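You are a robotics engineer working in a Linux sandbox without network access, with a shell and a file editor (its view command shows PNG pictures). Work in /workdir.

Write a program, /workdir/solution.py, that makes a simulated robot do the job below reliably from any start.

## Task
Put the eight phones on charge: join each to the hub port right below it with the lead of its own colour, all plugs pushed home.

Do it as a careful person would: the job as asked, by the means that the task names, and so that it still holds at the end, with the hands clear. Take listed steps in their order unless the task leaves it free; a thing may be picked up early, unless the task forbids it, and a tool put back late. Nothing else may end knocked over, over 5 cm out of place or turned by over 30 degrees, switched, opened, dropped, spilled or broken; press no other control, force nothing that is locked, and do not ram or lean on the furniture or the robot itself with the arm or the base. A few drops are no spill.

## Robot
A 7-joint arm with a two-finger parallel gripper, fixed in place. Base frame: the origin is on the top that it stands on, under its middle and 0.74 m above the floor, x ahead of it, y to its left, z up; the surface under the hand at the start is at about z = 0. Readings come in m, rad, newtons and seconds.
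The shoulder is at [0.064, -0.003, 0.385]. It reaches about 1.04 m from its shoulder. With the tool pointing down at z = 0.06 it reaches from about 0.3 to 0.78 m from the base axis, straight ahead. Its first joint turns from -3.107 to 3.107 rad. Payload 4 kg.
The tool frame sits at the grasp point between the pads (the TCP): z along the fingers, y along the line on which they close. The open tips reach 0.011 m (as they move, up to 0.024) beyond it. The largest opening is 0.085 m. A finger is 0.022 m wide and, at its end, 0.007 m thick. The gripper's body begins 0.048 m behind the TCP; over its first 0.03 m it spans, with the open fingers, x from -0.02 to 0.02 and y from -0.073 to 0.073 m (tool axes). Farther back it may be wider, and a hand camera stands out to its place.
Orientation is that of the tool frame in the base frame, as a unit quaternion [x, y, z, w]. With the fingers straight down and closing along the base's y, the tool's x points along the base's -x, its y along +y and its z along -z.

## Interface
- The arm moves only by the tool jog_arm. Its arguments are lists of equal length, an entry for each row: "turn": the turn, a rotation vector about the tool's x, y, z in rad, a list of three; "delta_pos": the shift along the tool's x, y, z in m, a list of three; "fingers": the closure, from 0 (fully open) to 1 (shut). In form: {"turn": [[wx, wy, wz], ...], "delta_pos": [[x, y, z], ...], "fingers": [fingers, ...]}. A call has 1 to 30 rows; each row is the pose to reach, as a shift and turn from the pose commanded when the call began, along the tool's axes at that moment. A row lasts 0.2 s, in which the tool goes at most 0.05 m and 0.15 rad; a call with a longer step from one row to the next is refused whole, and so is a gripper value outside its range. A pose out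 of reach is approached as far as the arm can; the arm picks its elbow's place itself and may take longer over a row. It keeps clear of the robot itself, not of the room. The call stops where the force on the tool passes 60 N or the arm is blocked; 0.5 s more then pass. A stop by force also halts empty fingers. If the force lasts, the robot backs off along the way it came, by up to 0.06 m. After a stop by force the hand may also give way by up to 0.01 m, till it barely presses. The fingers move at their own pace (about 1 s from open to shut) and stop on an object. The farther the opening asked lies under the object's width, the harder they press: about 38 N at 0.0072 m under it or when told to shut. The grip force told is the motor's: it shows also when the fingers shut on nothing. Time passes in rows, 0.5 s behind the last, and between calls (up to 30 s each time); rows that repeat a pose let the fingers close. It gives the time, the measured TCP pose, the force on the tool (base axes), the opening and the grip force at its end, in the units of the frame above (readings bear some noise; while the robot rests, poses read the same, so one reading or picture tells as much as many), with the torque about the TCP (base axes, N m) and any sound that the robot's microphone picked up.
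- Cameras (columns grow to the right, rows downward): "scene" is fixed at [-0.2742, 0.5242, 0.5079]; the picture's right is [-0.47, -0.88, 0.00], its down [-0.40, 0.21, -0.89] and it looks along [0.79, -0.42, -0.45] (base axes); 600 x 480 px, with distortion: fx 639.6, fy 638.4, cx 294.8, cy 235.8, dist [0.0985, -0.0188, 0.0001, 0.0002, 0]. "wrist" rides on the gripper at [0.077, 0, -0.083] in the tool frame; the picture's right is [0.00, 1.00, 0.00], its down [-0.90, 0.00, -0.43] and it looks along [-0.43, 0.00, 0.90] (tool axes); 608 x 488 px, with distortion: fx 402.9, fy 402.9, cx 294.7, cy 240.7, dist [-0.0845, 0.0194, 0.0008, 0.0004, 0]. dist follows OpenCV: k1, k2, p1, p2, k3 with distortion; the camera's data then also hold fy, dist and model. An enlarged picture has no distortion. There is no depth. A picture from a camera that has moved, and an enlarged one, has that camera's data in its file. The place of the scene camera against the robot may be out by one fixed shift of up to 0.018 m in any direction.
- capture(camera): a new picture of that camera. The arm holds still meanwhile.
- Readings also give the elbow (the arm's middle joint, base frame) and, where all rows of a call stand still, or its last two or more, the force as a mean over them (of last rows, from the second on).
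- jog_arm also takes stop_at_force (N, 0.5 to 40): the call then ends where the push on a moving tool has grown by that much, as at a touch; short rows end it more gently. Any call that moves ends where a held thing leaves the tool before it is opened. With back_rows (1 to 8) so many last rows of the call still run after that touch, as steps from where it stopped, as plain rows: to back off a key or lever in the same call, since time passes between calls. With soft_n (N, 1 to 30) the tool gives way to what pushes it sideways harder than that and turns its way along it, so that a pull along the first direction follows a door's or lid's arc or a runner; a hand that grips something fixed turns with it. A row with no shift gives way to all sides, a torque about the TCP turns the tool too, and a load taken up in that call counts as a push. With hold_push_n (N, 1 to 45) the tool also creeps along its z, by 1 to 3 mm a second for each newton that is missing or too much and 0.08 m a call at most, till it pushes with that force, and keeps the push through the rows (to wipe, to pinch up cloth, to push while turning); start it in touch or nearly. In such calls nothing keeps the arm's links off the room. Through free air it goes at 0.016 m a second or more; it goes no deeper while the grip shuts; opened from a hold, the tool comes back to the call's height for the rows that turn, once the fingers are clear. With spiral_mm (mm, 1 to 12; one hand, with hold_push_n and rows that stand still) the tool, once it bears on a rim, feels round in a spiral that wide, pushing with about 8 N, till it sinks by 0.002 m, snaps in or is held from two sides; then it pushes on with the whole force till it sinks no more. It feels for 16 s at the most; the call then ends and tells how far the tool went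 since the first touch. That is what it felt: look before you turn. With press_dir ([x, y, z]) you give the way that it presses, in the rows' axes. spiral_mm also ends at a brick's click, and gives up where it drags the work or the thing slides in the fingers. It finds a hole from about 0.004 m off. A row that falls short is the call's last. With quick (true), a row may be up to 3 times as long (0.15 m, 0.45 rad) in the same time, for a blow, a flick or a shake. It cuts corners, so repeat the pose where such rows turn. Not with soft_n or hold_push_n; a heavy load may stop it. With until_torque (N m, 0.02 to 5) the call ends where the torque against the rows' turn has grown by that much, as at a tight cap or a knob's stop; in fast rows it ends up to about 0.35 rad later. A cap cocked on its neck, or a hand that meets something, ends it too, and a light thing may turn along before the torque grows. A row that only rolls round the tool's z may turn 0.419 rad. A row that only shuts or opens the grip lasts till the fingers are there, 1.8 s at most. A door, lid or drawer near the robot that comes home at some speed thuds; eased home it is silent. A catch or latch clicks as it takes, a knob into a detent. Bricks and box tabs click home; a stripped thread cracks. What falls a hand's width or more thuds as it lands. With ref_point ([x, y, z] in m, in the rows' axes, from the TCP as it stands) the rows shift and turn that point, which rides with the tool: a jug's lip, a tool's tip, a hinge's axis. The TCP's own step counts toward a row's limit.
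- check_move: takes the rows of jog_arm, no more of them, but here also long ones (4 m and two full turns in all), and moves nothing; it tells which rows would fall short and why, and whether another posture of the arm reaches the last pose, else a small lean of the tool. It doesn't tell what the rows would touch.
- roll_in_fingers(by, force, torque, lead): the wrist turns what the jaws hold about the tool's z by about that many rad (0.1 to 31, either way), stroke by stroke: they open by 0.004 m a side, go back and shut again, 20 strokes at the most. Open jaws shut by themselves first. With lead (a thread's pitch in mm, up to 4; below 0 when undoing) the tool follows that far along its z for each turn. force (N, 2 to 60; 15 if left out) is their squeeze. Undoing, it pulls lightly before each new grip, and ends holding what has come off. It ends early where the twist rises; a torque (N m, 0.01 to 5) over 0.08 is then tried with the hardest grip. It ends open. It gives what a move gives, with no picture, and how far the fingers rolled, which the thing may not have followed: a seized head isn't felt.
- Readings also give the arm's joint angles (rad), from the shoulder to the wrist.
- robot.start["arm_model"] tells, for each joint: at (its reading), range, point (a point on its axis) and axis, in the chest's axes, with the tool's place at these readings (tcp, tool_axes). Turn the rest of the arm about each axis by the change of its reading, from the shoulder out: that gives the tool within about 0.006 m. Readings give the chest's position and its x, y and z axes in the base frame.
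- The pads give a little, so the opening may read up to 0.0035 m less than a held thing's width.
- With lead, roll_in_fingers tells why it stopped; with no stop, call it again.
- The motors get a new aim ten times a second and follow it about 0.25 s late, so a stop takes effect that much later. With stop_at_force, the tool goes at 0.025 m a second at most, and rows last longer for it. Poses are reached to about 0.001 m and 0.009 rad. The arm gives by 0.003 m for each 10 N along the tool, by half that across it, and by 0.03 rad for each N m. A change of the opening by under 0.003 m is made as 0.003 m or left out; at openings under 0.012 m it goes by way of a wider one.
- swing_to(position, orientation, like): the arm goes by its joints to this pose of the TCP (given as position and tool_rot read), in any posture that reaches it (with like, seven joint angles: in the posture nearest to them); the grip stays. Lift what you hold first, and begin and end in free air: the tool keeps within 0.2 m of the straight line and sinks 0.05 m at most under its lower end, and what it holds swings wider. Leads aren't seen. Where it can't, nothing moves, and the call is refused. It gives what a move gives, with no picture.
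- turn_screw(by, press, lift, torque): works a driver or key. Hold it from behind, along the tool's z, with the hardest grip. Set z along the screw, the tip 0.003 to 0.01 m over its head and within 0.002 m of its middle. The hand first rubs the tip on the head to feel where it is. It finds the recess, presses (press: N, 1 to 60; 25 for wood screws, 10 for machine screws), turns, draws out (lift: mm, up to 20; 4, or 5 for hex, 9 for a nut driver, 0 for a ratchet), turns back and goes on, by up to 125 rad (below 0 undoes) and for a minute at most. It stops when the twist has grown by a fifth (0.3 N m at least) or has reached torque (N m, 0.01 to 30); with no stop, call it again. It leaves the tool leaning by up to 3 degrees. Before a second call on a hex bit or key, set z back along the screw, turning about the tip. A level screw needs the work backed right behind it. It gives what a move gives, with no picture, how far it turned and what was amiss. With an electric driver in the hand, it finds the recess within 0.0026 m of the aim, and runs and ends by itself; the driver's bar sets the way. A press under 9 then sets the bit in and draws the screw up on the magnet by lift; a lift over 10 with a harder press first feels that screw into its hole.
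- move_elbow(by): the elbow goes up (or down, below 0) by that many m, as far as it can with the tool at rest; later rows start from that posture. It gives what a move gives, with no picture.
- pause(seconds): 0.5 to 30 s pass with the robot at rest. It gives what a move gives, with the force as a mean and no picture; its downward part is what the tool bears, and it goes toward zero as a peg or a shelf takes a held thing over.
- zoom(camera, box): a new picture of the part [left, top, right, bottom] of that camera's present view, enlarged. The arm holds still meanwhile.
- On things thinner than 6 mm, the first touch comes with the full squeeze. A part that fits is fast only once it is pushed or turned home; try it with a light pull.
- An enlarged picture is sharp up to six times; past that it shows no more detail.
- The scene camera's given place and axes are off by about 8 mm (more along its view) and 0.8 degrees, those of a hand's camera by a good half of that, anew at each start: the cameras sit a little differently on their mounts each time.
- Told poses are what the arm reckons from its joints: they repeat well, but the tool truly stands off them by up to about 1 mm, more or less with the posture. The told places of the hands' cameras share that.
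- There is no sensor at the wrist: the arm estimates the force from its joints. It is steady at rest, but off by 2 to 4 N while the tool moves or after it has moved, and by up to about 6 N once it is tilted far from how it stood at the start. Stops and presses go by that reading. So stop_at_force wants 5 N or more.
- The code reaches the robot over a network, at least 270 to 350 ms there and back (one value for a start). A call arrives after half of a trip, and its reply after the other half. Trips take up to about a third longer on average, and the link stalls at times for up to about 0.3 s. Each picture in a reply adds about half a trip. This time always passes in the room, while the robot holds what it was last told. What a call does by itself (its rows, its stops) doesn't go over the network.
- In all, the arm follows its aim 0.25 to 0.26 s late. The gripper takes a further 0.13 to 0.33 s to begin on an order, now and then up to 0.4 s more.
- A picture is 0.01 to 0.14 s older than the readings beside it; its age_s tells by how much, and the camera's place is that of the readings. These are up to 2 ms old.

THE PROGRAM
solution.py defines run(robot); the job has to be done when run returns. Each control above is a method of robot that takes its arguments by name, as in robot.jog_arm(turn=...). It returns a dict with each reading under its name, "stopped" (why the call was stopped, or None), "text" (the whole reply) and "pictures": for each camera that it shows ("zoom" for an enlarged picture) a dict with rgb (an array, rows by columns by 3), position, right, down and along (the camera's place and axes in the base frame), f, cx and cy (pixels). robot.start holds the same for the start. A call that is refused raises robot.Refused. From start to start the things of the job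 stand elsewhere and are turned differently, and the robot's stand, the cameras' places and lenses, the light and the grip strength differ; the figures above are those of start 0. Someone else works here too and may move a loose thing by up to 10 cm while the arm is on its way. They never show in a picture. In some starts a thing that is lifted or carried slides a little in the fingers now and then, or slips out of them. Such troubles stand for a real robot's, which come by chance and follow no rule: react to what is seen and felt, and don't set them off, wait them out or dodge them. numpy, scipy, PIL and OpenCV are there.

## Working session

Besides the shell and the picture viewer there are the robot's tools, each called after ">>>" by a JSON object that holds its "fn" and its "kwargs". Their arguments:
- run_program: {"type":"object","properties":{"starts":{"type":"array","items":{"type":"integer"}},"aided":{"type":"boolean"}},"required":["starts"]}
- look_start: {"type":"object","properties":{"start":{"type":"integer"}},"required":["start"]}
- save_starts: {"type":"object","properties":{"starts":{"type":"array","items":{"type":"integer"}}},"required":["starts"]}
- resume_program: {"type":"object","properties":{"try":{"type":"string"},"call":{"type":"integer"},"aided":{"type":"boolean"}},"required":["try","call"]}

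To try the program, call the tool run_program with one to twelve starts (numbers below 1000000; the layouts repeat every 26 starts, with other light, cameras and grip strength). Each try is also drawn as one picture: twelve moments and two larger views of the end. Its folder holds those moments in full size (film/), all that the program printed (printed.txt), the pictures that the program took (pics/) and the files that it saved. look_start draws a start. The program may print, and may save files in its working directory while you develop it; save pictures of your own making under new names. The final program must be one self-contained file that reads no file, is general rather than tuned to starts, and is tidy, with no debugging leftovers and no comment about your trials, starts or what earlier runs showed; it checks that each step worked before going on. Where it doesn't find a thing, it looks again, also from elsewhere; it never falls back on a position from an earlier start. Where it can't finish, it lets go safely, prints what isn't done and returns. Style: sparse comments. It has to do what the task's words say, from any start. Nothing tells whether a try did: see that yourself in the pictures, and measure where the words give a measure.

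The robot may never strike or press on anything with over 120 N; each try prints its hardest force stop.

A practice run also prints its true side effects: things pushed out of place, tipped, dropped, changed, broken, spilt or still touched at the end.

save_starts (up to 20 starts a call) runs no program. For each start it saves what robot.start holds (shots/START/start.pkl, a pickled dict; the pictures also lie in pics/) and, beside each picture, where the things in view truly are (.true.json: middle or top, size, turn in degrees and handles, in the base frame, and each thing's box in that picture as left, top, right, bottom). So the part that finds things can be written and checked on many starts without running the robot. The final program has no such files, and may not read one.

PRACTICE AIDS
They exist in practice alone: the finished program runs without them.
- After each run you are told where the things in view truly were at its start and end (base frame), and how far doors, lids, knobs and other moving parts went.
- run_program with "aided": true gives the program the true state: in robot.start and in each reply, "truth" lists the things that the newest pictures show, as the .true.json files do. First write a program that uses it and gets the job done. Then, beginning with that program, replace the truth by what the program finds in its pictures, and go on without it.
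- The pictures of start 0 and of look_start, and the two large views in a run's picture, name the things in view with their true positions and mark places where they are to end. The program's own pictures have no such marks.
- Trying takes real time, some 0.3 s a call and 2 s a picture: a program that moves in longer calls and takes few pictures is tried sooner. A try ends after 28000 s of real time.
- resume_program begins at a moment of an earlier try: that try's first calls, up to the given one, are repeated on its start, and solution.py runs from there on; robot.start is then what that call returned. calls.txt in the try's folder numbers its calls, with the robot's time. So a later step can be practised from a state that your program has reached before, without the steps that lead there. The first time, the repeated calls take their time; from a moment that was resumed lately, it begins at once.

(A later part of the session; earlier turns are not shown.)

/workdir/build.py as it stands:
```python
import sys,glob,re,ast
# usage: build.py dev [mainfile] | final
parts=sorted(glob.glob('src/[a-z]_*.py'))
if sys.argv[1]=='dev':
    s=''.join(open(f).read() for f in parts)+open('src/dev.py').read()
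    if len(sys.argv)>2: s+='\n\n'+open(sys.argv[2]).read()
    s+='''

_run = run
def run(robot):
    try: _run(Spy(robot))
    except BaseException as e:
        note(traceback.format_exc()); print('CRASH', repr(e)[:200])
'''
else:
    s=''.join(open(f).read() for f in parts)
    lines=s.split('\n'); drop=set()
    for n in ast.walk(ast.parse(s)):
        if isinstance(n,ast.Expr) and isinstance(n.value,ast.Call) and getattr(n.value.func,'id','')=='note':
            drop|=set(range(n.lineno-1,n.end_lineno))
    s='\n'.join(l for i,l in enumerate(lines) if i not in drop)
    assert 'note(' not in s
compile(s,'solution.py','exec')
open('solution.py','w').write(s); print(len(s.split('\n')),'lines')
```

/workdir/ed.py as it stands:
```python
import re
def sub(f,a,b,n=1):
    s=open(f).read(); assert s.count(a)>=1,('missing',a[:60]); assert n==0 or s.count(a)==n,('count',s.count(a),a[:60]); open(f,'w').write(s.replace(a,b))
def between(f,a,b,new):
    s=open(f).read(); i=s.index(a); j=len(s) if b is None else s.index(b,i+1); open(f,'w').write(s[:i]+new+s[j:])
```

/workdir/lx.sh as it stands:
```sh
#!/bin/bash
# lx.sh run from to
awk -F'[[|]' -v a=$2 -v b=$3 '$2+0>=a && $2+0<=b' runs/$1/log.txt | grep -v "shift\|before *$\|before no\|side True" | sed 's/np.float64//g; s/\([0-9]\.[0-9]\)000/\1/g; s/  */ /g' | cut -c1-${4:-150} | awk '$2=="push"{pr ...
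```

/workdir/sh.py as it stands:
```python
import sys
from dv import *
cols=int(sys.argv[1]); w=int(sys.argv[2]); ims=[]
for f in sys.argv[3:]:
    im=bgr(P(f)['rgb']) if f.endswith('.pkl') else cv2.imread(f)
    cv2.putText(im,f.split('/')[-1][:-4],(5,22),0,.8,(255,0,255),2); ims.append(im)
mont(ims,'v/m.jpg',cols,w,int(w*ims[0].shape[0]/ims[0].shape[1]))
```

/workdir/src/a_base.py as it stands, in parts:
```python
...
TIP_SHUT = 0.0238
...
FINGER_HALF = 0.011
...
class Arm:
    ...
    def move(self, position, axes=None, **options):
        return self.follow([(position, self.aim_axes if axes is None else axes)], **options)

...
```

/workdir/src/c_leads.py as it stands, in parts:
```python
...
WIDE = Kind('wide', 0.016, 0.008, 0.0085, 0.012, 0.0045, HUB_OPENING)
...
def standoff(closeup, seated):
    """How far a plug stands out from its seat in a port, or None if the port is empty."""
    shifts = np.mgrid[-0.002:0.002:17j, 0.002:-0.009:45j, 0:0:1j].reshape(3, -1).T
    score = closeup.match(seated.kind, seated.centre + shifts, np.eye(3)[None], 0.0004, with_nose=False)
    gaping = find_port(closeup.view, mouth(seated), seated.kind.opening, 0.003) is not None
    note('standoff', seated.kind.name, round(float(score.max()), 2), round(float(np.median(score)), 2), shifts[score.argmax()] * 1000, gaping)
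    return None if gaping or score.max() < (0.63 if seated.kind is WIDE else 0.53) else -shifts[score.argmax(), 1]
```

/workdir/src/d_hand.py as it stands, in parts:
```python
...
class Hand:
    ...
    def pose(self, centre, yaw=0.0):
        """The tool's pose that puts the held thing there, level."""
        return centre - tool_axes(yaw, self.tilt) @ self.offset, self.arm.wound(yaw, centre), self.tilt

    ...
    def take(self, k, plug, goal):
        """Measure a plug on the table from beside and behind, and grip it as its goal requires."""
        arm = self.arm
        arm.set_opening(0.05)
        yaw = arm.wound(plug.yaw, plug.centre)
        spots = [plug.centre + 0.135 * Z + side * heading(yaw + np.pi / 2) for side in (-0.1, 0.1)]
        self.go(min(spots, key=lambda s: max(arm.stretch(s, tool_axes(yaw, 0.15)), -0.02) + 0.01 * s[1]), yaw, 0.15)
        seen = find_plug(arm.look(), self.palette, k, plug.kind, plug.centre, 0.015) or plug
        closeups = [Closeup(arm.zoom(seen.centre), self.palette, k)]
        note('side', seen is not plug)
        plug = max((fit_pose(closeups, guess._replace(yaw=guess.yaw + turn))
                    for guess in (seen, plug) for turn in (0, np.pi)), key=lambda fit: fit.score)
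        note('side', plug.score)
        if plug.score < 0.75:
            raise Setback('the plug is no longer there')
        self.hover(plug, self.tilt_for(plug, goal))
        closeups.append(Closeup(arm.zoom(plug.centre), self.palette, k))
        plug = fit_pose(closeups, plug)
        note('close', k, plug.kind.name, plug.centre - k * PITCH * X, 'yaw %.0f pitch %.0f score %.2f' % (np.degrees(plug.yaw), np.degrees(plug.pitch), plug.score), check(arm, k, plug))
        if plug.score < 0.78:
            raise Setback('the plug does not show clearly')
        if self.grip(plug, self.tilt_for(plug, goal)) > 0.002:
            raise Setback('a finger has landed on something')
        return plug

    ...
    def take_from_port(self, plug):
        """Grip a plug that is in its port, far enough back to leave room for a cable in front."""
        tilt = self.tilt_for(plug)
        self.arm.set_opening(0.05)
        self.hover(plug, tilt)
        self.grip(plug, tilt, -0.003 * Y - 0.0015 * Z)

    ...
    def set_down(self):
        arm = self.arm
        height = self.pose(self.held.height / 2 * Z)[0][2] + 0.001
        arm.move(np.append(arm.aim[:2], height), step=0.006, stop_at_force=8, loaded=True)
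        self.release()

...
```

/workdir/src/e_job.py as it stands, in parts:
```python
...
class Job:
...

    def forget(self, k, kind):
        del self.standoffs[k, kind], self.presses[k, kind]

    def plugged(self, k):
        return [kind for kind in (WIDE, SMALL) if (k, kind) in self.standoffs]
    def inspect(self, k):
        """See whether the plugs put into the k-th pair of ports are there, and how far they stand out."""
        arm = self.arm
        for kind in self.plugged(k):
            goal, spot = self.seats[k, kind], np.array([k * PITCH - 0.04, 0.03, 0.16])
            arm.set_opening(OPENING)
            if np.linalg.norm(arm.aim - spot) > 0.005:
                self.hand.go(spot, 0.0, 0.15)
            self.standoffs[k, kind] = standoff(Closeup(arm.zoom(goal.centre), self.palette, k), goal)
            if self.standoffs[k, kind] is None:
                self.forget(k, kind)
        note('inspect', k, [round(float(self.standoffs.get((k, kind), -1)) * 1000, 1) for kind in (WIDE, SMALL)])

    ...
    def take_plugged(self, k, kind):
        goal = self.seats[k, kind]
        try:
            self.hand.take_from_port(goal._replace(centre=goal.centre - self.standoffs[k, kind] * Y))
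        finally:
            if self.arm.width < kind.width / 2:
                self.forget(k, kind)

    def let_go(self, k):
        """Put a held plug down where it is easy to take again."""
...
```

```bash
cd /workdir && python3 lg.py 034 | grep 230 | cut -c480-; ./lx.sh 034_start230 770 860 130 | head -50
```

```text
7 ['heard: pop']}.*.* |5:.*.* |6:.*.* |7:. [824|237 pull 0.0710] [829|238 press].*.*
[770|225] close 6 small [ 0.0755 -0.1006 0.0038] yaw -55 pitch -1 score 1.11 
[773|225] grip small 0.0119 tilt 0.25 strain -0.062 [0.6024 1.399 2. ] [ 0.1265 0.1806 -0.2042] [ 0.3 1.3 -0.1 0.9 0. 0.7 -2.8]
[776|226] sight [-0.2 0. -0.2] 0.2526
5.5/4.8 9.7/3.1 
[781|226] ! jog_arm None ['heard: snap']
10.5/-0.6 15.6/-0.9 19.3/-1.1 
[788|227] standoff wide 1.1700 0.3900 [-0.5 0. 0. ] False
[789|228] standoff small 1.2400 0.4100 [-0.5 0.5 0. ] False
[789|228] inspect 6 [-0.0, -0.5]
[789|228] === port 7 1342.0
[789|228] inspect 7 [-1000.0, -1000.0]
[801|233] scan 7:2/0.8 map233
[804|235] side 1.0252
[806|236] close 7 wide [-0.1321 -0.2939 0.0042] yaw -5 pitch -1 score 1.03 
[809|236] grip wide 0.0158 tilt 0.35 strain -0.159 [-1.0986 0.8019 3.2 ] [ 0.2817 -0.3254 -0.2449] [-0.3 1.2 -0.4 1.4 -0. 0.6 -1.5
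[814|237] sight [0.2 0. 0.4] 0.3504
6.5/6.8 11.3/5.9 15.4/4.8 18.9/4.0 21.1/2.7 21.2/-1.5 
[824|237] EV pull 0.0710
[829|238] standoff wide 0.9800 0.4200 [ 0.25 -1.5 0. ] False
[829|238] inspect 7 [1.5, -1000.0]
[829|238] EV press
[833|238] grip wide 0.0158 tilt 0.35 strain 0.010 [1.2005 0.2979 2.7 ] [-0.6747 -0.2748 -0.1781] [ 0.3 1.5 -0.3 0.3 -0. 1.2 -1.8]
6.7/1.3 11.3/1.2 14.3/1.1 16.3/0.8 
[838|238] ! jog_arm None ['heard: snap']
19.5/-1.2 
[843|239] standoff wide 0.9800 0.4100 [0. 1. 0.] False
[843|239] inspect 7 [-1.0, -1000.0]
[848|242] side 1.0189
[850|243] close 7 small [ 0.0601 -0.0788 0.0037] yaw -33 pitch -1 score 1.03 
[853|243] grip small 0.0125 tilt 0.50 strain -0.038 [0.9045 2.5984 4. ] [ 0.0359 -0.7665 -0.2277] [ 0.1 1.4 -0.4 0.7 -0.1 0.7 -2.2
[856|244] sight [-0.1 0. 0.3] 0.5008
6.0/4.4 10.7/3.0 
```

```bash
cd /workdir && python3 - <<'EOF'
from ed import *
sub('src/d_hand.py',"if plug.score < 0.75:","if plug.score < 0.68:")
sub('src/d_hand.py',"if plug.score < 0.78:","if plug.score < 0.74:")
sub('src/d_hand.py',"-0.003 * Y - 0.0015 * Z)","-0.003 * Y - 0.004 * Z)")
sub('src/d_hand.py',"""        height = self.pose(self.held.height / 2 * Z)[0][2] + 0.001
        arm.move(np.append(arm.aim[:2], height), step=0.006, stop_at_force=8, loaded=True)
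""","""        tips = TIP_SHUT * np.cos(self.tilt) + FINGER_HALF * abs(np.sin(self.tilt))
        height = max(self.pose(self.held.height / 2 * Z)[0][2], tips) + 0.001
        arm.move(np.append(arm.aim[:2], height), step=0.006, stop_at_force=8, loaded=True)
""")
sub('src/c_leads.py',"(0.63 if seated.kind is WIDE else 0.53)","(0.68 if seated.kind is WIDE else 0.53)")
sub('src/e_job.py',"""        try:
            self.hand.take_from_port(goal._replace(centre=goal.centre - self.standoffs[k, kind] * Y))
        finally:
            if self.arm.width < kind.width / 2:
                self.forget(k, kind)
""","""        self.hand.take_from_port(goal._replace(centre=goal.centre - self.standoffs[k, kind] * Y))
""")
sub('src/e_job.py',"""    def forget(self, k, kind):
        del self.standoffs[k, kind], self.presses[k, kind]

""","")
sub('src/e_job.py',"""                self.forget(k, kind)
""","""                del self.standoffs[k, kind], self.presses[k, kind]
""")
EOF
python3 build.py dev
```

```text
1540 lines
```

>>> {"fn": "run_program", "kwargs": {"starts": [230,261,262,264,266,271,272,274,275,277,280,285]}}

```text
start 230: the program ran to its end; ended at 1309 s after 785 calls; force stops 0; side effects: none; picture: runs/035_start230/film.png
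truly, at the start (base frame, m): red charging lead middle [0.377, 0.148, 0.002]; wide red plug middle [0.338, 0.209, 0.004], turned 19.0 degrees; small red plug middle [0.371, 0.219, 0.004], turned 19.0 degrees; yellow charging lead middle [0.583, 0.235, 0.002]; wide yellow plug middle [0.549, 0.299, 0.004], turned 15.0 degrees; small yellow plug middle [0.582, 0.307, 0.004], turned 15.0 degrees; blue charging lead middle [0.318, 0.227, 0.002]; wide blue plug middle [0.296, 0.283, 0.004], turned 31.0 degrees; small blue plug middle [0.325, 0.3, 0.004], turned 31.0 degrees; white charging lead middle [0.395, 0.215, 0.002]; wide white plug middle [0.381, 0.288, 0.004], turned -21.0 degrees; small white plug middle [0.413, 0.275, 0.004], turned -21.0 degrees; green charging lead middle [0.684, 0.143, 0.002]; wide green plug middle [0.669, 0.214, 0.004], turned -1.0 degrees; small green plug middle [0.703, 0.212, 0.004], turned -1.0 degrees; purple charging lead middle [0.768, 0.233, 0.002]
truly, at the end (base frame, m): red charging lead middle [0.321, 0.327, 0.046]; wide red plug middle [0.297, 0.342, 0.032], turned 0.0 degrees; small red plug middle [0.297, 0.395, 0.079], turned 0.0 degrees; yellow charging lead middle [0.386, 0.324, 0.044]; wide yellow plug middle [0.363, 0.342, 0.032], turned 0.0 degrees; small yellow plug middle [0.363, 0.395, 0.079], turned 0.0 degrees; blue charging lead middle [0.408, 0.311, 0.055]; wide blue plug middle [0.429, 0.342, 0.032], turned 0.0 degrees; small blue plug middle [0.429, 0.395, 0.079], turned 0.0 degrees; white charging lead middle [0.527, 0.33, 0.05]; wide white plug middle [0.495, 0.342, 0.032], turned 0.0 degrees; small white plug middle [0.494, 0.395, 0.079], turned -1.0 degrees; green charging lead middle [0.584,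 0.323, 0.045]; wide green plug middle [0.561, 0.342, 0.032], turned 0.0 degrees; small green plug middle [0.56, 0.395, 0.079], turned 0.0 degrees; purple charging lead middle [0.649, 0.327, 0.043]
All phones are on charge.

start 261: the program ran to its end; ended at 1163 s after 715 calls; force stops 0; side effects: none; picture: runs/035_start261/film.png
truly, at the start (base frame, m): red charging lead middle [0.295, 0.225, 0.002]; wide red plug middle [0.281, 0.296, 0.004], turned -3.0 degrees; small red plug middle [0.315, 0.293, 0.004], turned -3.0 degrees; yellow charging lead middle [0.521, 0.225, 0.002]; wide yellow plug middle [0.495, 0.293, 0.004], turned 8.0 degrees; small yellow plug middle [0.529, 0.296, 0.004], turned 8.0 degrees; blue charging lead middle [0.22, 0.145, 0.002]; wide blue plug middle [0.224, 0.217, 0.004], turned -17.0 degrees; small blue plug middle [0.256, 0.206, 0.004], turned -17.0 degrees; white charging lead middle [0.382, 0.171, 0.002]; wide white plug middle [0.347, 0.234, 0.004], turned 15.0 degrees; small white plug middle [0.381, 0.242, 0.004], turned 15.0 degrees; green charging lead middle [0.653, 0.209, 0.002]; wide green plug middle [0.636, 0.28, 0.004], turned 0.0 degrees; small green plug middle [0.67, 0.279, 0.004], turned 0.0 degrees; purple charging lead middle [0.708, 0.195, 0.002]
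truly, at the end (base frame, m): red charging lead middle [0.259, 0.32, 0.067]; wide red plug middle [0.247, 0.342, 0.032], turned 0.0 degrees; small red plug middle [0.247, 0.395, 0.079], turned 0.0 degrees; yellow charging lead middle [0.335, 0.323, 0.044]; wide yellow plug middle [0.313, 0.342, 0.032], turned 0.0 degrees; small yellow plug middle [0.313, 0.395, 0.079], turned 0.0 degrees; blue charging lead middle [0.403, 0.322, 0.045]; wide blue plug middle [0.379, 0.342, 0.032], turned 0.0 degrees; small blue plug middle [0.379, 0.395, 0.079], turned 0.0 degrees; white charging lead middle [0.468, 0.323, 0.045]; wide white plug middle [0.445, 0.342, 0.032], turned 0.0 degrees; small white plug middle [0.444, 0.395, 0.079], turned 0.0 degrees; green charging lead middle [0.533, 0.323, 0.044]; wide green plug middle [0.511, 0.342, 0.032], turned 0.0 degrees; small green plug middle [0.51, 0.395, 0.079], turned 0.0 degrees; purple charging lead middle [0.601, 0.33, 0.047]
All phones are on charge.

start 262: the program ran to its end; ended at 1262 s after 746 calls; force stops 0; side effects: none; picture: runs/035_start262/film.png
truly, at the start (base frame, m): red charging lead middle [0.31, 0.221, 0.002]; wide red plug middle [0.286, 0.289, 0.004], turned 6.0 degrees; small red plug middle [0.32, 0.291, 0.004], turned 6.0 degrees; yellow charging lead middle [0.515, 0.171, 0.002]; wide yellow plug middle [0.499, 0.242, 0.004], turned -1.0 degrees; small yellow plug middle [0.533, 0.24, 0.004], turned -1.0 degrees; blue charging lead middle [0.249, 0.223, 0.002]; wide blue plug middle [0.211, 0.284, 0.004], turned 18.0 degrees; small blue plug middle [0.244, 0.294, 0.004], turned 18.0 degrees; white charging lead middle [0.373, 0.207, 0.002]; wide white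 plug middle [0.353, 0.276, 0.004], turned 3.0 degrees; small white plug middle [0.387, 0.277, 0.004], turned 2.0 degrees; green charging lead middle [0.631, 0.154, 0.002]; wide green plug middle [0.625, 0.226, 0.004], turned -9.0 degrees; small green plug middle [0.658, 0.219, 0.004], turned -9.0 degrees; purple charging lead middle [0.691, 0.232, 0.002]
truly, at the end (base frame, m): red charging lead middle [0.271, 0.321, 0.047]; wide red plug middle [0.247, 0.342, 0.032], turned 0.0 degrees; small red plug middle [0.247, 0.395, 0.079], turned 0.0 degrees; yellow charging lead middle [0.336, 0.324, 0.045]; wide yellow plug middle [0.313, 0.342, 0.032], turned 0.0 degrees; small yellow plug middle [0.313, 0.395, 0.079], turned 0.0 degrees; blue charging lead middle [0.403, 0.328, 0.045]; wide blue plug middle [0.379, 0.342, 0.032], turned 1.0 degrees; small blue plug middle [0.379, 0.395, 0.079], turned 0.0 degrees; white charging lead middle [0.469, 0.327, 0.042]; wide white plug middle [0.445, 0.342, 0.032], turned 0.0 degrees; small white plug middle [0.445, 0.395, 0.079], turned 0.0 degrees; green charging lead middle [0.533, 0.319, 0.046]; wide green plug middle [0.511, 0.342, 0.032], turned 0.0 degrees; small green plug middle [0.511, 0.395, 0.079], turned 0.0 degrees; purple charging lead middle [0.6, 0.324, 0.045]
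All phones are on charge.

start 264: the program ran to its end; ended at 1158 s after 671 calls; force stops 0; side effects: none; picture: runs/035_start264/film.png
truly, at the start (base frame, m): red charging lead middle [0.315, 0.155, 0.002]; wide red plug middle [0.288, 0.221, 0.004], turned 12.0 degrees; small red plug middle [0.308, 0.225, 0.004], turned 17.0 degrees; yellow charging lead middle [0.5, 0.225, 0.002]; wide yellow plug middle [0.494, 0.297, 0.004], turned -9.0 degrees; small yellow plug middle [0.527, 0.291, 0.004], turned -9.0 degrees; blue charging lead middle [0.225, 0.21, 0.002]; wide blue plug middle [0.215, 0.282, 0.004], turned -5.0 degrees; small blue plug middle [0.249, 0.277, 0.004], turned -5.0 degrees; white charging lead middle [0.351, 0.22, 0.002]; wide white plug middle [0.333, 0.29, 0.004], turned 1.0 degrees; small white plug middle [0.367, 0.289, 0.004], turned 1.0 degrees; green charging lead middle [0.651, 0.223, 0.002]; wide green plug middle [0.638, 0.294, 0.004], turned -3.0 degrees; small green plug middle [0.672, 0.291, 0.004], turned -3.0 degrees; purple charging lead middle [0.719, 0.123, 0.002]
truly, at the end (base frame, m): red charging lead middle [0.272, 0.327, 0.046]; wide red plug middle [0.247, 0.342, 0.032], turned 0.0 degrees; small red plug middle [0.247, 0.395, 0.079], turned 0.0 degrees; yellow charging lead middle [0.337, 0.316, 0.042]; wide yellow plug middle [0.313, 0.342, 0.032], turned 0.0 degrees; small yellow plug middle [0.313, 0.395, 0.079], turned 0.0 degrees; blue charging lead middle [0.402, 0.323, 0.045]; wide blue plug middle [0.379, 0.342, 0.032], turned 0.0 degrees; small blue plug middle [0.379, 0.395, 0.079], turned 0.0 degrees; white charging lead middle [0.468, 0.32, 0.045]; small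 purple plug middle [0.576, 0.395, 0.079], turned 0.0 degrees; small orange plug middle [0.643, 0.395, 0.079], turned 0.0 degrees; small black plug middle [0.708, 0.395, 0.079], turned 0.0 degrees; red cased phone middle [0.247, 0.471, 0.079], turned 0.0 degrees; yellow cased phone middle [0.313, 0.471, 0.079], turned 0.0 degrees; long inner cover middle [0.132, 0.346, 0.011], turned 0.0 degrees
All phones are on charge.

start 266: the program ran to its end; ended at 4520 s after 2498 calls; force stops 0; side effects: none; picture: runs/035_start266/film.png
truly, at the start (base frame, m): red charging lead middle [0.366, 0.109, 0.002]; wide red plug middle [0.34, 0.177, 0.004], turned 7.0 degrees; small red plug middle [0.374, 0.18, 0.004], turned 7.0 degrees; yellow charging lead middle [0.56, 0.191, 0.002]; wide yellow plug middle [0.54, 0.261, 0.004], turned 3.0 degrees; small yellow plug middle [0.574, 0.262, 0.004], turned 3.0 degrees; blue charging lead middle [0.284, 0.113, 0.002]; wide blue plug middle [0.271, 0.184, 0.004], turned -3.0 degrees; small blue plug middle [0.305, 0.181, 0.004], turned -3.0 degrees; white charging lead middle [0.41, 0.192, 0.002]; wide white plug middle [0.406, 0.264, 0.004], turned -10.0 degrees; small white plug middle [0.439, 0.257, 0.004], turned -10.0 degrees; green charging lead middle [0.679, 0.101, 0.002]; wide green plug middle [0.678, 0.174, 0.004], turned -13.0 degrees; small green plug middle [0.711, 0.165, 0.004], turned -13.0 degrees; purple charging lead middle [0.803, 0.136, 0.002]
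truly, at the end (base frame, m): red charging lead middle [0.32, 0.27, 0.048]; wide red plug middle [0.297, 0.292, 0.032], turned 0.0 degrees; small red plug middle [0.298, 0.345, 0.079], turned 0.0 degrees; yellow charging lead middle [0.386, 0.274, 0.043]; wide yellow plug middle [0.363, 0.292, 0.032], turned 0.0 degrees; small yellow plug middle [0.364, 0.345, 0.079], turned 0.0 degrees; blue charging lead middle [0.453, 0.275, 0.046]; wide blue plug middle [0.429, 0.292, 0.032], turned 0.0 degrees; small blue plug middle [0.429, 0.345, 0.079], turned 0.0 degrees; white charging lead middle [0.518, 0.273, 0.044]; wide white plug middle [0.495, 0.292, 0.032], turned 0.0 degrees; small white plug middle [0.495, 0.345, 0.079], turned 0.0 degrees; green charging lead middle [0.584, 0.27, 0.046]; wide green plug middle [0.561, 0.292, 0.032], turned 0.0 degrees; small green plug middle [0.561, 0.345, 0.079], turned 0.0 degrees; purple charging lead middle [0.646, 0.262, 0.045]
Not on charge: the phones at ports [8].

start 271: the program ran to its end; ended at 1256 s after 762 calls; force stops 0; side effects: none; picture: runs/035_start271/film.png
truly, at the start (base frame, m): red charging lead middle [0.341, 0.151, 0.002]; wide red plug middle [0.339, 0.223, 0.004], turned -11.0 degrees; small red plug middle [0.372, 0.215, 0.004], turned -11.0 degrees; yellow charging lead middle [0.574, 0.169, 0.002]; wide yellow plug middle [0.546, 0.236, 0.004], turned 9.0 degrees; small yellow plug middle [0.58, 0.24, 0.004], turned 9.0 degrees; blue charging lead middle [0.278, 0.168, 0.002]; wide blue plug middle [0.26, 0.238, 0.004], turned 2.0 degrees; small blue plug middle [0.294, 0.238, 0.004], turned 2.0 degrees; white charging lead middle [0.412, 0.213, 0.002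]; wide white plug middle [0.39, 0.282, 0.004], turned 4.0 degrees; small white plug middle [0.424, 0.284, 0.004], turned 4.0 degrees; green charging lead middle [0.682, 0.144, 0.002]; wide green plug middle [0.686, 0.216, 0.004], turned -16.0 degrees; small green plug middle [0.718, 0.206, 0.004], turned -16.0 degrees; purple charging lead middle [0.746, 0.226, 0.002]
truly, at the end (base frame, m): red charging lead middle [0.32, 0.321, 0.047]; wide red plug middle [0.297, 0.342, 0.032], turned 0.0 degrees; small red plug middle [0.298, 0.395, 0.079], turned 0.0 degrees; yellow charging lead middle [0.387, 0.321, 0.048]; wide yellow plug middle [0.363, 0.342, 0.032], turned 0.0 degrees; small yellow plug middle [0.364, 0.395, 0.079], turned 0.0 degrees; blue charging lead middle [0.452, 0.317, 0.048]; wide blue plug middle [0.429, 0.342, 0.032], turned 0.0 degrees; small blue plug middle [0.429, 0.395, 0.079], turned 0.0 degrees; white charging lead middle [0.518, 0.322, 0.045]; wide white plug middle [0.495, 0.342, 0.032], turned 0.0 degrees; small white plug middle [0.495, 0.395, 0.079], turned 0.0 degrees; green charging lead middle [0.583, 0.32, 0.046]; wide green plug middle [0.561, 0.342, 0.032], turned 0.0 degrees; small green plug middle [0.561, 0.395, 0.079], turned 0.0 degrees; purple charging lead middle [0.652, 0.327, 0.047]
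All phones are on charge.

start 272: the program ran to its end; ended at 1933 s after 1119 calls; force stops 0; side effects: none; picture: runs/035_start272/film.png
truly, at the start (base frame, m): red charging lead middle [0.36, 0.151, 0.002]; wide red plug middle [0.341, 0.22, 0.004], turned 2.0 degrees; small red plug middle [0.375, 0.22, 0.004], turned 2.0 degrees; yellow charging lead middle [0.551, 0.177, 0.002]; wide yellow plug middle [0.546, 0.25, 0.004], turned -10.0 degrees; small yellow plug middle [0.579, 0.243, 0.004], turned -10.0 degrees; blue charging lead middle [0.263, 0.136, 0.002]; wide blue plug middle [0.268, 0.208, 0.004], turned -18.0 degrees; small blue plug middle [0.3, 0.196, 0.004], turned -18.0 degrees; white charging lead middle [0.404, 0.234, 0.002]; wide white plug middle [0.361, 0.293, 0.004], turned 23.0 degrees; small white plug middle [0.393, 0.305, 0.004], turned 23.0 degrees; green charging lead middle [0.696, 0.237, 0.002]; wide green plug middle [0.682, 0.308, 0.004], turned -2.0 degrees; small green plug middle [0.716, 0.305, 0.004], turned -2.0 degrees; purple charging lead middle [0.758, 0.216, 0.002]
truly, at the end (base frame, m): red charging lead middle [0.318, 0.316, 0.048]; wide red plug middle [0.297, 0.342, 0.032], turned 0.0 degrees; small red plug middle [0.297, 0.395, 0.079], turned 0.0 degrees; yellow charging lead middle [0.387, 0.325, 0.046]; wide yellow plug middle [0.363, 0.342, 0.032], turned 0.0 degrees; small yellow plug middle [0.363, 0.395, 0.079], turned 0.0 degrees; blue charging lead middle [0.453, 0.324, 0.044]; wide blue plug middle [0.429, 0.342, 0.032], turned 0.0 degrees; small blue plug middle [0.429, 0.395, 0.079], turned 0.0 degrees; white charging lead middle [0.518, 0.32, 0.042]; wide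 white plug middle [0.495, 0.342, 0.032], turned 0.0 degrees; small white plug middle [0.495, 0.395, 0.079], turned 0.0 degrees; green charging lead middle [0.579, 0.31, 0.046]; wide green plug middle [0.561, 0.342, 0.032], turned 0.0 degrees; small green plug middle [0.56, 0.395, 0.079], turned 0.0 degrees; purple charging lead middle [0.65, 0.324, 0.045]
All phones are on charge.

start 274: the program ran to its end; ended at 1168 s after 692 calls; force stops 0; side effects: none; picture: runs/035_start274/film.png
truly, at the start (base frame, m): red charging lead middle [0.292, 0.198, 0.002]; wide red plug middle [0.286, 0.27, 0.004], turned -9.0 degrees; small red plug middle [0.32, 0.263, 0.004], turned -9.0 degrees; yellow charging lead middle [0.511, 0.212, 0.002]; wide yellow plug middle [0.494, 0.282, 0.004], turned 0.0 degrees; small yellow plug middle [0.528, 0.281, 0.004], turned 0.0 degrees; blue charging lead middle [0.221, 0.131, 0.002]; wide blue plug middle [0.205, 0.202, 0.004], turned -1.0 degrees; small blue plug middle [0.239, 0.2, 0.004], turned -1.0 degrees; white charging lead middle [0.36, 0.194, 0.002]; wide white plug middle [0.358, 0.267, 0.004], turned -12.0 degrees; small white plug middle [0.391, 0.258, 0.004], turned -12.0 degrees; green charging lead middle [0.622, 0.167, 0.002]; wide green plug middle [0.64, 0.238, 0.004], turned -27.0 degrees; small green plug middle [0.669, 0.221, 0.004], turned -27.0 degrees; purple charging lead middle [0.708, 0.229, 0.002]
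truly, at the end (base frame, m): red charging lead middle [0.271, 0.322, 0.047]; wide red plug middle [0.247, 0.342, 0.032], turned 0.0 degrees; small red plug middle [0.248, 0.395, 0.079], turned 0.0 degrees; yellow charging lead middle [0.336, 0.325, 0.045]; wide yellow plug middle [0.313, 0.342, 0.032], turned 0.0 degrees; small yellow plug middle [0.313, 0.395, 0.079], turned 0.0 degrees; blue charging lead middle [0.404, 0.325, 0.048]; wide blue plug middle [0.379, 0.342, 0.032], turned 0.0 degrees; small blue plug middle [0.379, 0.395, 0.079], turned 0.0 degrees; white charging lead middle [0.468, 0.324, 0.045]; wide white plug middle [0.445, 0.342, 0.032], turned 0.0 degrees; small white plug middle [0.445, 0.395, 0.079], turned 0.0 degrees; green charging lead middle [0.534, 0.323, 0.044]; wide green plug middle [0.511, 0.342, 0.032], turned 0.0 degrees; small green plug middle [0.51, 0.395, 0.079], turned 0.0 degrees; purple charging lead middle [0.6, 0.324, 0.044]
All phones are on charge.

start 275: the program ran to its end; ended at 1133 s after 672 calls; force stops 0; side effects: none; picture: runs/035_start275/film.png
truly, at the start (base frame, m): red charging lead middle [0.296, 0.166, 0.003]; wide red plug middle [0.292, 0.238, 0.005], turned -9.0 degrees; small red plug middle [0.32, 0.231, 0.004], turned -7.0 degrees; yellow charging lead middle [0.495, 0.239, 0.002]; wide yellow plug middle [0.499, 0.312, 0.004], turned -17.0 degrees; small yellow plug middle [0.531, 0.301, 0.004], turned -17.0 degrees; blue charging lead middle [0.212, 0.232, 0.002]; wide blue plug middle [0.205, 0.303, 0.004], turned -7.0 degrees; small blue plug middle [0.238, 0.298, 0.004], turned -7.0 degrees; white charging lead middle [0.295, 0.233, 0.002]; wide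 white plug middle [0.285, 0.304, 0.004], turned -7.0 degrees; small white plug middle [0.32, 0.302, 0.004], turned -8.0 degrees; green charging lead middle [0.645, 0.226, 0.002]; wide green plug middle [0.635, 0.298, 0.004], turned -5.0 degrees; small green plug middle [0.669, 0.293, 0.004], turned -5.0 degrees; purple charging lead middle [0.733, 0.122, 0.002]
truly, at the end (base frame, m): red charging lead middle [0.27, 0.319, 0.043]; wide red plug middle [0.247, 0.342, 0.032], turned 0.0 degrees; small red plug middle [0.247, 0.395, 0.079], turned 0.0 degrees; yellow charging lead middle [0.338, 0.316, 0.043]; wide yellow plug middle [0.313, 0.342, 0.032], turned 0.0 degrees; small yellow plug middle [0.313, 0.395, 0.079], turned 0.0 degrees; blue charging lead middle [0.403, 0.321, 0.048]; wide blue plug middle [0.379, 0.342, 0.032], turned 0.0 degrees; small blue plug middle [0.379, 0.395, 0.079], turned 0.0 degrees; white charging lead middle [0.468, 0.319, 0.045]; wide white plug middle [0.445, 0.342, 0.032], turned 0.0 degrees; small white plug middle [0.445, 0.395, 0.079], turned 0.0 degrees; green charging lead middle [0.534, 0.323, 0.044]; wide green plug middle [0.511, 0.342, 0.032], turned 0.0 degrees; small green plug middle [0.511, 0.395, 0.079], turned 0.0 degrees; purple charging lead middle [0.6, 0.324, 0.045]
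All phones are on charge.

start 277: the program ran to its end; ended at 1179 s after 710 calls; force stops 0; side effects: none; picture: runs/035_start277/film.png
truly, at the start (base frame, m): red charging lead middle [0.342, 0.189, 0.002]; wide red plug middle [0.331, 0.261, 0.004], turned -4.0 degrees; small red plug middle [0.365, 0.257, 0.004], turned -4.0 degrees; yellow charging lead middle [0.575, 0.165, 0.002]; wide yellow plug middle [0.544, 0.231, 0.004], turned 12.0 degrees; small yellow plug middle [0.577, 0.237, 0.004], turned 12.0 degrees; blue charging lead middle [0.265, 0.242, 0.002]; wide blue plug middle [0.25, 0.313, 0.004], turned -2.0 degrees; small blue plug middle [0.284, 0.311, 0.004], turned -2.0 degrees; white charging lead middle [0.449, 0.143, 0.002]; wide white plug middle [0.422, 0.21, 0.004], turned 9.0 degrees; small white plug middle [0.455, 0.214, 0.004], turned 9.0 degrees; green charging lead middle [0.701, 0.135, 0.002]; wide green plug middle [0.675, 0.203, 0.004], turned 7.0 degrees; small green plug middle [0.709, 0.206, 0.004], turned 7.0 degrees; purple charging lead middle [0.745, 0.237, 0.002]
truly, at the end (base frame, m): red charging lead middle [0.32, 0.32, 0.047]; wide red plug middle [0.297, 0.342, 0.032], turned 0.0 degrees; small red plug middle [0.298, 0.395, 0.079], turned 0.0 degrees; yellow charging lead middle [0.387, 0.325, 0.046]; wide yellow plug middle [0.363, 0.342, 0.032], turned 0.0 degrees; small yellow plug middle [0.363, 0.395, 0.079], turned 0.0 degrees; blue charging lead middle [0.453, 0.323, 0.045]; wide blue plug middle [0.429, 0.342, 0.032], turned 0.0 degrees; small blue plug middle [0.429, 0.395, 0.079], turned 0.0 degrees; white charging lead middle [0.518, 0.323, 0.045]; wide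 white plug middle [0.495, 0.342, 0.032], turned 0.0 degrees; small white plug middle [0.495, 0.395, 0.079], turned 0.0 degrees; green charging lead middle [0.584, 0.324, 0.045]; wide green plug middle [0.561, 0.342, 0.032], turned 0.0 degrees; small green plug middle [0.56, 0.395, 0.079], turned 0.0 degrees; purple charging lead middle [0.65, 0.327, 0.046]
All phones are on charge.

start 280: the program ran to its end; ended at 1034 s after 648 calls; force stops 0; side effects: none; picture: runs/035_start280/film.png
truly, at the start (base frame, m): red charging lead middle [0.353, 0.195, 0.002]; wide red plug middle [0.338, 0.265, 0.004], turned -1.0 degrees; small red plug middle [0.372, 0.264, 0.004], turned -1.0 degrees; yellow charging lead middle [0.559, 0.211, 0.002]; wide yellow plug middle [0.543, 0.282, 0.004], turned -1.0 degrees; small yellow plug middle [0.577, 0.28, 0.004], turned -1.0 degrees; blue charging lead middle [0.295, 0.17, 0.002]; wide blue plug middle [0.257, 0.231, 0.004], turned 18.0 degrees; small blue plug middle [0.289, 0.241, 0.004], turned 18.0 degrees; white charging lead middle [0.418, 0.221, 0.002]; wide white plug middle [0.409, 0.293, 0.004], turned -7.0 degrees; small white plug middle [0.443, 0.287, 0.004], turned -7.0 degrees; green charging lead middle [0.705, 0.213, 0.002]; wide green plug middle [0.687, 0.283, 0.004], turned 1.0 degrees; small green plug middle [0.721, 0.282, 0.004], turned 1.0 degrees; purple charging lead middle [0.773, 0.178, 0.002]
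truly, at the end (base frame, m): red charging lead middle [0.32, 0.32, 0.047]; wide red plug middle [0.297, 0.342, 0.032], turned 0.0 degrees; small red plug middle [0.298, 0.395, 0.079], turned 0.0 degrees; yellow charging lead middle [0.389, 0.324, 0.047]; wide yellow plug middle [0.363, 0.342, 0.032], turned 0.0 degrees; small yellow plug middle [0.363, 0.395, 0.079], turned 0.0 degrees; blue charging lead middle [0.453, 0.322, 0.045]; wide blue plug middle [0.429, 0.342, 0.032], turned 0.0 degrees; small blue plug middle [0.429, 0.395, 0.079], turned 0.0 degrees; white charging lead middle [0.517, 0.321, 0.044]; wide white plug middle [0.495, 0.342, 0.032], turned 0.0 degrees; small white plug middle [0.495, 0.395, 0.079], turned 0.0 degrees; green charging lead middle [0.584, 0.324, 0.045]; wide green plug middle [0.561, 0.342, 0.032], turned 0.0 degrees; small green plug middle [0.561, 0.395, 0.079], turned 0.0 degrees; purple charging lead middle [0.65, 0.327, 0.046]
All phones are on charge.

start 285: the program ran to its end; ended at 1175 s after 695 calls; force stops 0; side effects: none; picture: runs/035_start285/film.png
truly, at the start (base frame, m): red charging lead middle [0.339, 0.163, 0.004]; wide red plug middle [0.344, 0.234, 0.004], turned -18.0 degrees; small red plug middle [0.376, 0.224, 0.004], turned -17.0 degrees; yellow charging lead middle [0.561, 0.207, 0.002]; wide yellow plug middle [0.547, 0.279, 0.004], turned -2.0 degrees; small yellow plug middle [0.581, 0.276, 0.004], turned -2.0 degrees; blue charging lead middle [0.296, 0.187, 0.003]; wide blue plug middle [0.261, 0.251, 0.004], turned 17.0 degrees; small blue plug middle [0.293, 0.257, 0.004], turned 15.0 degrees; white charging lead middle [0.388, 0.251, 0.002]; wide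 white plug middle [0.339, 0.307, 0.004], turned 7.0 degrees; small white plug middle [0.373, 0.31, 0.004], turned 7.0 degrees; green charging lead middle [0.709, 0.238, 0.002]; wide green plug middle [0.688, 0.307, 0.004], turned 4.0 degrees; small green plug middle [0.722, 0.308, 0.004], turned 4.0 degrees; purple charging lead middle [0.769, 0.115, 0.002]
truly, at the end (base frame, m): red charging lead middle [0.318, 0.311, 0.052]; wide red plug middle [0.297, 0.342, 0.032], turned 0.0 degrees; small red plug middle [0.297, 0.395, 0.079], turned 0.0 degrees; yellow charging lead middle [0.387, 0.325, 0.046]; wide yellow plug middle [0.363, 0.342, 0.032], turned 0.0 degrees; small yellow plug middle [0.363, 0.395, 0.079], turned 0.0 degrees; blue charging lead middle [0.449, 0.312, 0.045]; wide blue plug middle [0.429, 0.342, 0.032], turned 0.0 degrees; small blue plug middle [0.429, 0.395, 0.079], turned 0.0 degrees; white charging lead middle [0.532, 0.346, 0.059]; wide white plug middle [0.495, 0.342, 0.032], turned 0.0 degrees; small white plug middle [0.495, 0.395, 0.079], turned 0.0 degrees; green charging lead middle [0.584, 0.322, 0.044]; wide green plug middle [0.561, 0.342, 0.032], turned 0.0 degrees; small green plug middle [0.561, 0.395, 0.079], turned 0.0 degrees; purple charging lead middle [0.65, 0.325, 0.047]
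All phones are on charge.
```

```bash
cd /workdir; python3 lg.py 035 | cut -c1-1500
```

```text
035_start230 784|222  |0: d0 l2 d3.*.* |1: l6.* {227|67 7: the held thing left the tool; the commanded pose is now the measured one []} <227|67 stopped in row 7: the held thi>.* |2:.*.* |3: d3 l3.*...* |4: d7.*.* |5:.* {578|158 6: the held thing left the tool; the commanded pose is now the measured one []} <578|158 stopped in row 6: the held thi>.* |6:.*.* |7: l7.*.*
035_start261 714|206  |0: l2 d3.*.* |1: d6.*.* |2:.*.* |3: d3.*.* |4: d7.*.* |5:.*.* |6: d6 l6.*.* |7:.*.*
035_start262 745|214  |0: d2 d3.*.* |1: d6.*.* |2:.*.* |3:.* [320|92 cannot (array([-0.005 , -0.0221,  0.0035]), 0.76)] [320|92 unplug] {325|92 ['heard: pop']} d3 l3.*.* |4: d7.*.* |5:.*.* |6:.*.* |7:.*.*
035_start264 670|194  |0: d2 d3 l0.*.* |1: d6.*.* |2:.*.* |3: d7.*.* |4:.*.* |5:.*.* |6:.*.* |7:.*.*
035_start266 2497|685  |0: d2 d3.*.* |1:.*.* |2: d6.*.* |3:.*.* |4: d7.*.* |5:.*.* |6:.*.* |7: l7 l7.* [648|178 cannot (array([-0.0323, -0.0602,  0.0035]), 1.61)] [648|178 unplug] {653|178 ['heard: pop']} l7.* [727|198 cannot (array([ 0.0131, -0.052 ,  0.0035]), 0.93)] [727|198 unplug] {732|198 ['heard: pop']} l7 l7 l7 l7 l7.* [923|254 cannot (array([ 0.0283, -0.0505,  0.0035]), 0.54)] [923|254 unplug] {928|254 ['heard: pop']}.* [977|268 cannot (array([ 0.051 , -0.064 ,  0.0035]), -0.0)] [977|268 unplug] {982|268 ['heard: pop']} d7.* [1053|288 cannot (array([ 0.0545, -0.063 ,  0.0035]), -0.0)] [1053|288 unplug] {1058|288 ['heard: pop']}.* [1106|302 cannot (array([ 0.053 , -0.062 ,  0.0035]), 0.03)] [1106|302 unplug] {1111|302 ['heard: pop']} d7.* [1181|322 cannot (array([ 0.0547, -0.064 ,  0.0035]), 0.06)] [1181|322 unplug] {1186|322 ['heard: pop']} |7:.* [1255|350 cannot (array([ 0.0532, -0.0655,  0.0035]),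 0.05)] [1255|350 unplug] {1260|350 ['heard: pop']} d7.* [1329|370 cannot (array([ 0.0548, -0.0631,  0.0035]), 0.1)] [1329|370 unplug] {1334|370 ['heard: pop']}.* [1382|384 cannot (array([ 0.0547, -0.0663,  0.0035]), 0.04)] [1382|384 unplug] {1387|384 ['heard: pop']} d7.* [1457|404 cannot (array([ 0.0472, -0.055 ,  0.0035]), 0.15)] [1457|404 unplug] {1462|404 ['heard: pop']}. [1507|416 pull 0.0929] [1512|417 press]. [1525|417 pull 0.0513] [1530|418 press].* [1546|420 cannot (array([ 0.0485, -0.0559,  0.0035]), 0.1)] [1546|420 unplug] {1551|420 ['heard: pop']} d7.* [1621|44
035_start271 761|213  |0: d2 d3.*.* |1: l6.*.* |2: l7.*.* |3:.*.* |4:.*.* |5:.*.* |6:.*.* |7: l7.* [631|172 cannot (array([ 0.0244, -0.0251,  0.0035]), 0.48)] [631|172 unplug] {636|172 ['heard: pop']}...* <704|189 a finger has landed on somethi>.*
035_start272 1118|323  |0: l2 d3.*.* |1: d6.*.* |2:.*.* |3: l3.*.* |4: d7.* [438|124 cannot None] [438|124 unplug] {443|124 ['heard: pop']} d7 l4.*.* |5:.*.* |6:.*.* |7:. [724|199 pull 0.0890] l7.* [815|229 cannot (array([ 0.0575, -0.0337,  0.0035]), -0.16)] [815|229 unplug] {820|229 ['heard: pop']}.* [868|243 cannot (array([ 0.0626, -0.0607,  0.0035]), -0.35)] [868|243 unplug] {873|243 ['heard: pop']} l7.* [969|275 cannot (array([-0.023 , -0.0467,  0.0035]), 1.23)] [969|275 unplug] {974|275 ['heard: pop']} l7 l7.*.*
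035_start274 691|200  |0: l2 d3.*.* |1:.*.* |2: d6.*.* |3:.*.* |4: d4 d7.*.* |5:.*.* |6:.*.* |7: d7.*.*
035_start275 671|194  |0: d2 l0 d3.*.* |1: d6.*.* |2:.*.* |3:.*.* |4: d7.*.* |5:.*.* |6:.*.* |7:.*.*
035_start277 709|200  |0: d2.*.* |1: d3 d6.*.* |2:.*.* |3: d7.*.* |4:.*.* |5:.*.* |6:.*.* |7: d7 d7.*....*
035_start280 647|188  |0: d2 d3.*.* |1:.*.* |2: d6.*.* |3:.*.* |4: d7.*.* |5:.*.* |6:.*.* |7:.*.*
035_start285 694|200  |0: l2 d3 l0.*.* |1: l6.*.* |2:.*.* |3:.*.* |4: d7.*.* |5:.*.* |6:.*.* |7: d7.*.*
```

```bash
cd /workdir && python3 sh.py 3 500 runs/035_start266/p178.pkl runs/035_start266/p268.pkl runs/035_start266/p404.pkl runs/035_start272/p229.pkl runs/035_start272/p243.pkl runs/035_start272/p275.pkl; grep -n "park 7\|close 7\|scan 7\|cannot" runs/035_start266/log.txt | cut -d: -f2- | sed 's/  */ /g' | cut -c1-100 | head -40
```

```text
[362|103] park 7 drag -9 [ 0.3282 -0.1373 0.002 ] [ 0.34 -0.41 0. ] 0.0000
[573|160] scan 7:2/0.8 map160
[573|160] park 7 lift 6 [ 0.3552 -0.4035 0.002 ] [ 0.24 -0.41 0. ] 0.0000
[597|166] scan 7:2/0.8 map166
[597|166] park 7 lift -8 [ 0.2471 -0.3727 0.002 ] [ 0.24 -0.41 0. ] 0.0000
[621|172] scan 7:2/0.9 map172
[626|175] close 7 wide [-0.2696 -0.3296 0.004 ] yaw 28 pitch -0 score 1.09 
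[648|178] EV cannot (array([-0.0323, -0.0602, 0.0035]), 1.61)
[674|186] scan 7:2/0.7 map186
[674|186] park 7 lift 5 [ 0.5124 -0.0989 0.002 ] [ 0.24 -0.41 0. ] 0.0000
[699|192] scan 7:2/0.8 map192
[704|195] close 7 wide [-0.2133 -0.2818 0.0066] yaw -38 pitch 13 score 1.04 
[727|198] EV cannot (array([ 0.0131, -0.052 , 0.0035]), 0.93)
[753|206] scan 7:2/0.7 map206
[753|206] park 7 lift 5 [ 0.53 -0.1451 0.002 ] [ 0.24 -0.41 0. ] 0.0000
[777|212] scan 7:1/0.7 map212
[801|224] scan 7:2/0.8 map224
[801|224] park 7 lift 4 [ 0.5279 -0.1477 0.002 ] [ 0.24 -0.43 0. ] 0.0000
[825|230] scan 7:2/0.7 map230
[825|230] park 7 lift 5 [ 0.527 -0.1443 0.002 ] [ 0.24 -0.41 0. ] 0.0000
[849|236] scan 7:2/0.7 map236
[849|236] park 7 lift 4 [ 0.525 -0.1473 0.002 ] [ 0.24 -0.41 0. ] 0.0000
[873|242] scan 7:2/0.8 map242
[873|242] park 7 lift -6 [ 0.2137 -0.385 0.002 ] [ 0.24 -0.41 0. ] 0.0000
[896|248] scan 7:2/0.8 map248
[901|251] close 7 wide [-0.249 -0.3089 0.0074] yaw 7 pitch 16 score 1.01 
[923|254] EV cannot (array([ 0.0283, -0.0505, 0.0035]), 0.54)
[949|262] scan 7:2/0.7 map262
[954|265] close 7 wide [ 0.0091 -0.0746 0.0072] yaw -2 pitch 15 score 0.90 
[977|268] EV cannot (array([ 0.051 , -0.064 , 0.0035]), -0.0)
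[1003|276] scan 7:2/0.7 map276
[1003|276] park 7 drag 5 [ 0.5228 -0.1683 0.002 ] [ 0.5 -0.33 0. ] 0.0000
[1025|282] scan 7:2/0.8 map282
[1030|285] close 7 wide [ 0.0078 -0.223 0.0075] yaw -5 pitch 16 score 1.00 
[1053|288] EV cannot (array([ 0.0545, -0.063 , 0.0035]), -0.0)
[1079|296] scan 7:2/0.6 map296
[1084|299] close 7 wide [ 0.0096 -0.0752 0.0078] yaw -4 pitch 17 score 1.01 
[1106|302] EV cannot (array([ 0.053 , -0.062 , 0.0035]), 0.03)
[1132|310] scan 7:2/0.7 map310
[1132|310] park 7 drag 4 [ 0.5198 -0.1676 0.002 ] [ 0.5 -0.33 0. ] 0.0000
```

View /workdir/v/m.jpg

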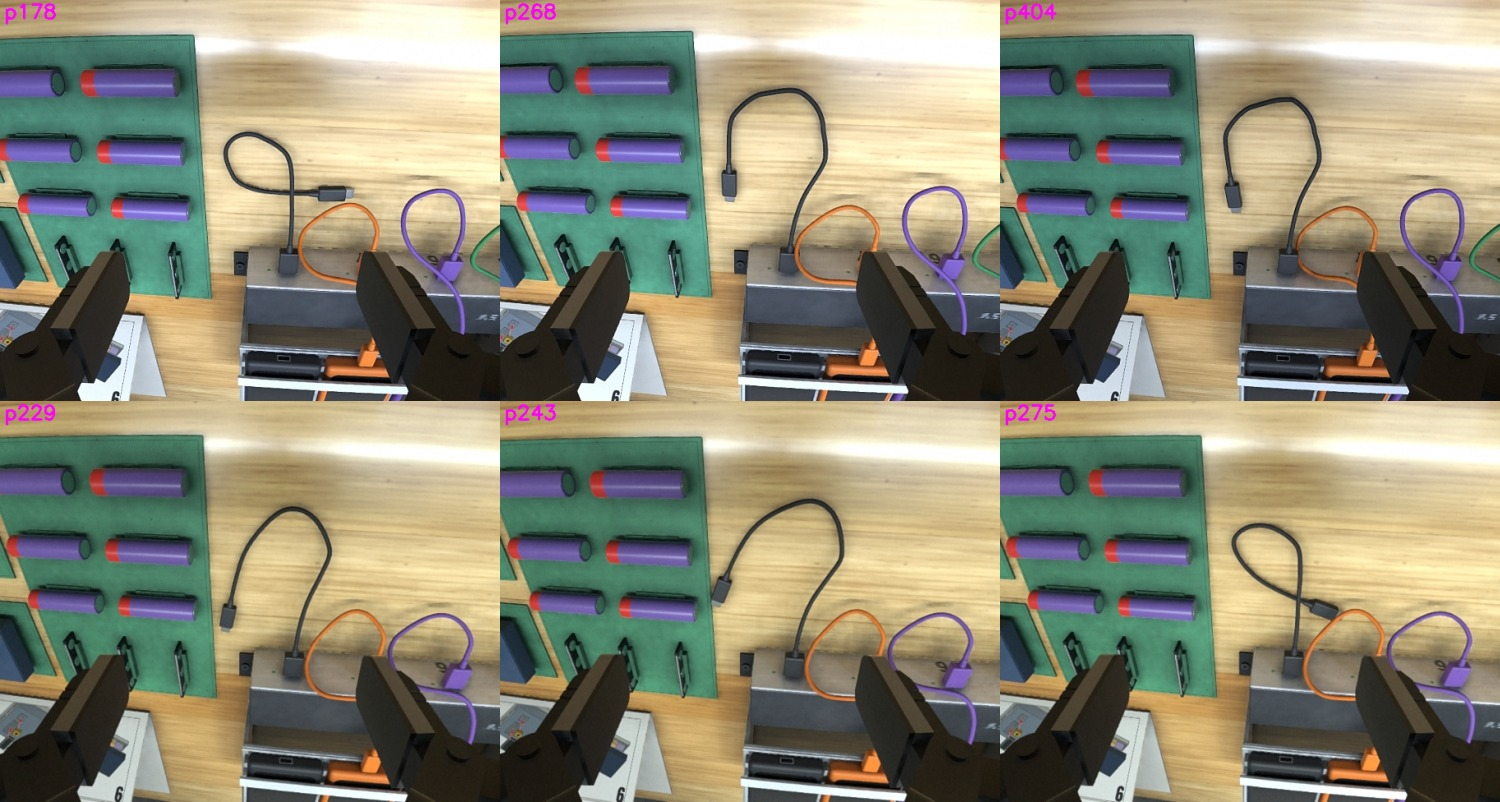

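```bash
cd /workdir && ./lx.sh 035_start266 560 625 150; ./lx.sh 035_start266 750 860 150 | grep -v scan; python3 - <<'EOF'
import cv2,numpy as np
ims=[cv2.imread('runs/035_start266/map%03d.jpg'%i) for i in (160,166,172,206,230,242)]
ims=[im[:480,380:] if i>=3 else im[20:,250:670] for i,im in enumerate(ims)]
cv2.imwrite('v/m.jpg',np.vstack([np.hstack(ims[:3]),np.hstack(ims[3:])]))
EOF
```

```text
[560|154] standoff wide 1.1800 0.3900 [-0.5 0.25 0. ] False
[561|155] standoff small 1.2600 0.4 [-0.5 1. 0. ] False
[561|155] inspect 6 [-0.2, -1.0]
[561|155] === port 7 985.4
[561|155] inspect 7 [-1000.0, -1000.0]
[573|160] scan 7:2/0.8 map160
[573|160] park 7 lift 6 [ 0.3552 -0.4035 0.002 ] [ 0.24 -0.41 0. ] 0.0
[579|161] grip cable 0.0013 tilt 0.15 strain -0.108 [-0.3006 0.7998 -1.3 ] [0.3101 0.347 0.38 ] [-0.4 1.3 -0.6 1.1 0.9 1.1 0.8]
[597|166] scan 7:2/0.8 map166
[597|166] park 7 lift -8 [ 0.2471 -0.3727 0.002 ] [ 0.24 -0.41 0. ] 0.0
[602|167] grip cable 0.0023 tilt 0.15 strain -0.173 [-0.6001 0.1996 0.5 ] [ 0.2615 -0.213 -0.32 ] [-0.2 0.9 -0. 1.9 -0.3 0.2 -2.5]
[621|172] scan 7:2/0.9 map172
[624|174] side 1.0925
[753|206] park 7 lift 5 [ 0.53 -0.1451 0.002 ] [ 0.24 -0.41 0. ] 0.0
[759|207] grip cable 0.0 tilt -0.40 strain 0.011 [ 0.5011 -1.5996 3.2 ] [ 0.8683 -0.3969 1.8518] [-0.1 1.6 -0.9 0.3 0.5 1.1 1.2]
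[801|224] park 7 lift 4 [ 0.5279 -0.1477 0.002 ] [ 0.24 -0.43 0. ] 0.0
[807|225] grip cable 0.0 tilt -0.50 strain -0.020 [-0.7986 -2.0006 3.8 ] [ 0.7177 -0.7614 1.9965] [-0.2 1.6 -1.1 0.6 0.8 1. 1. ]
[825|230] park 7 lift 5 [ 0.527 -0.1443 0.002 ] [ 0.24 -0.41 0. ] 0.0
[831|231] grip cable 0.0 tilt -0.45 strain 0.002 [ 0.0012 -1.7 3.5 ] [ 1.4455 -1.5071 2.2413] [-0.1 1.6 -0.9 0.3 0.5 1.1 1.2]
[849|236] park 7 lift 4 [ 0.525 -0.1473 0.002 ] [ 0.24 -0.41 0. ] 0.0
[855|237] grip cable 0.0016 tilt -0.50 strain -0.019 [-1.5996 -0.6011 2.1 ] [-0.4716 0.0033 -0.1035] [-0.2 1.6 -1. 0.6 0.6 1. 1.1]
```

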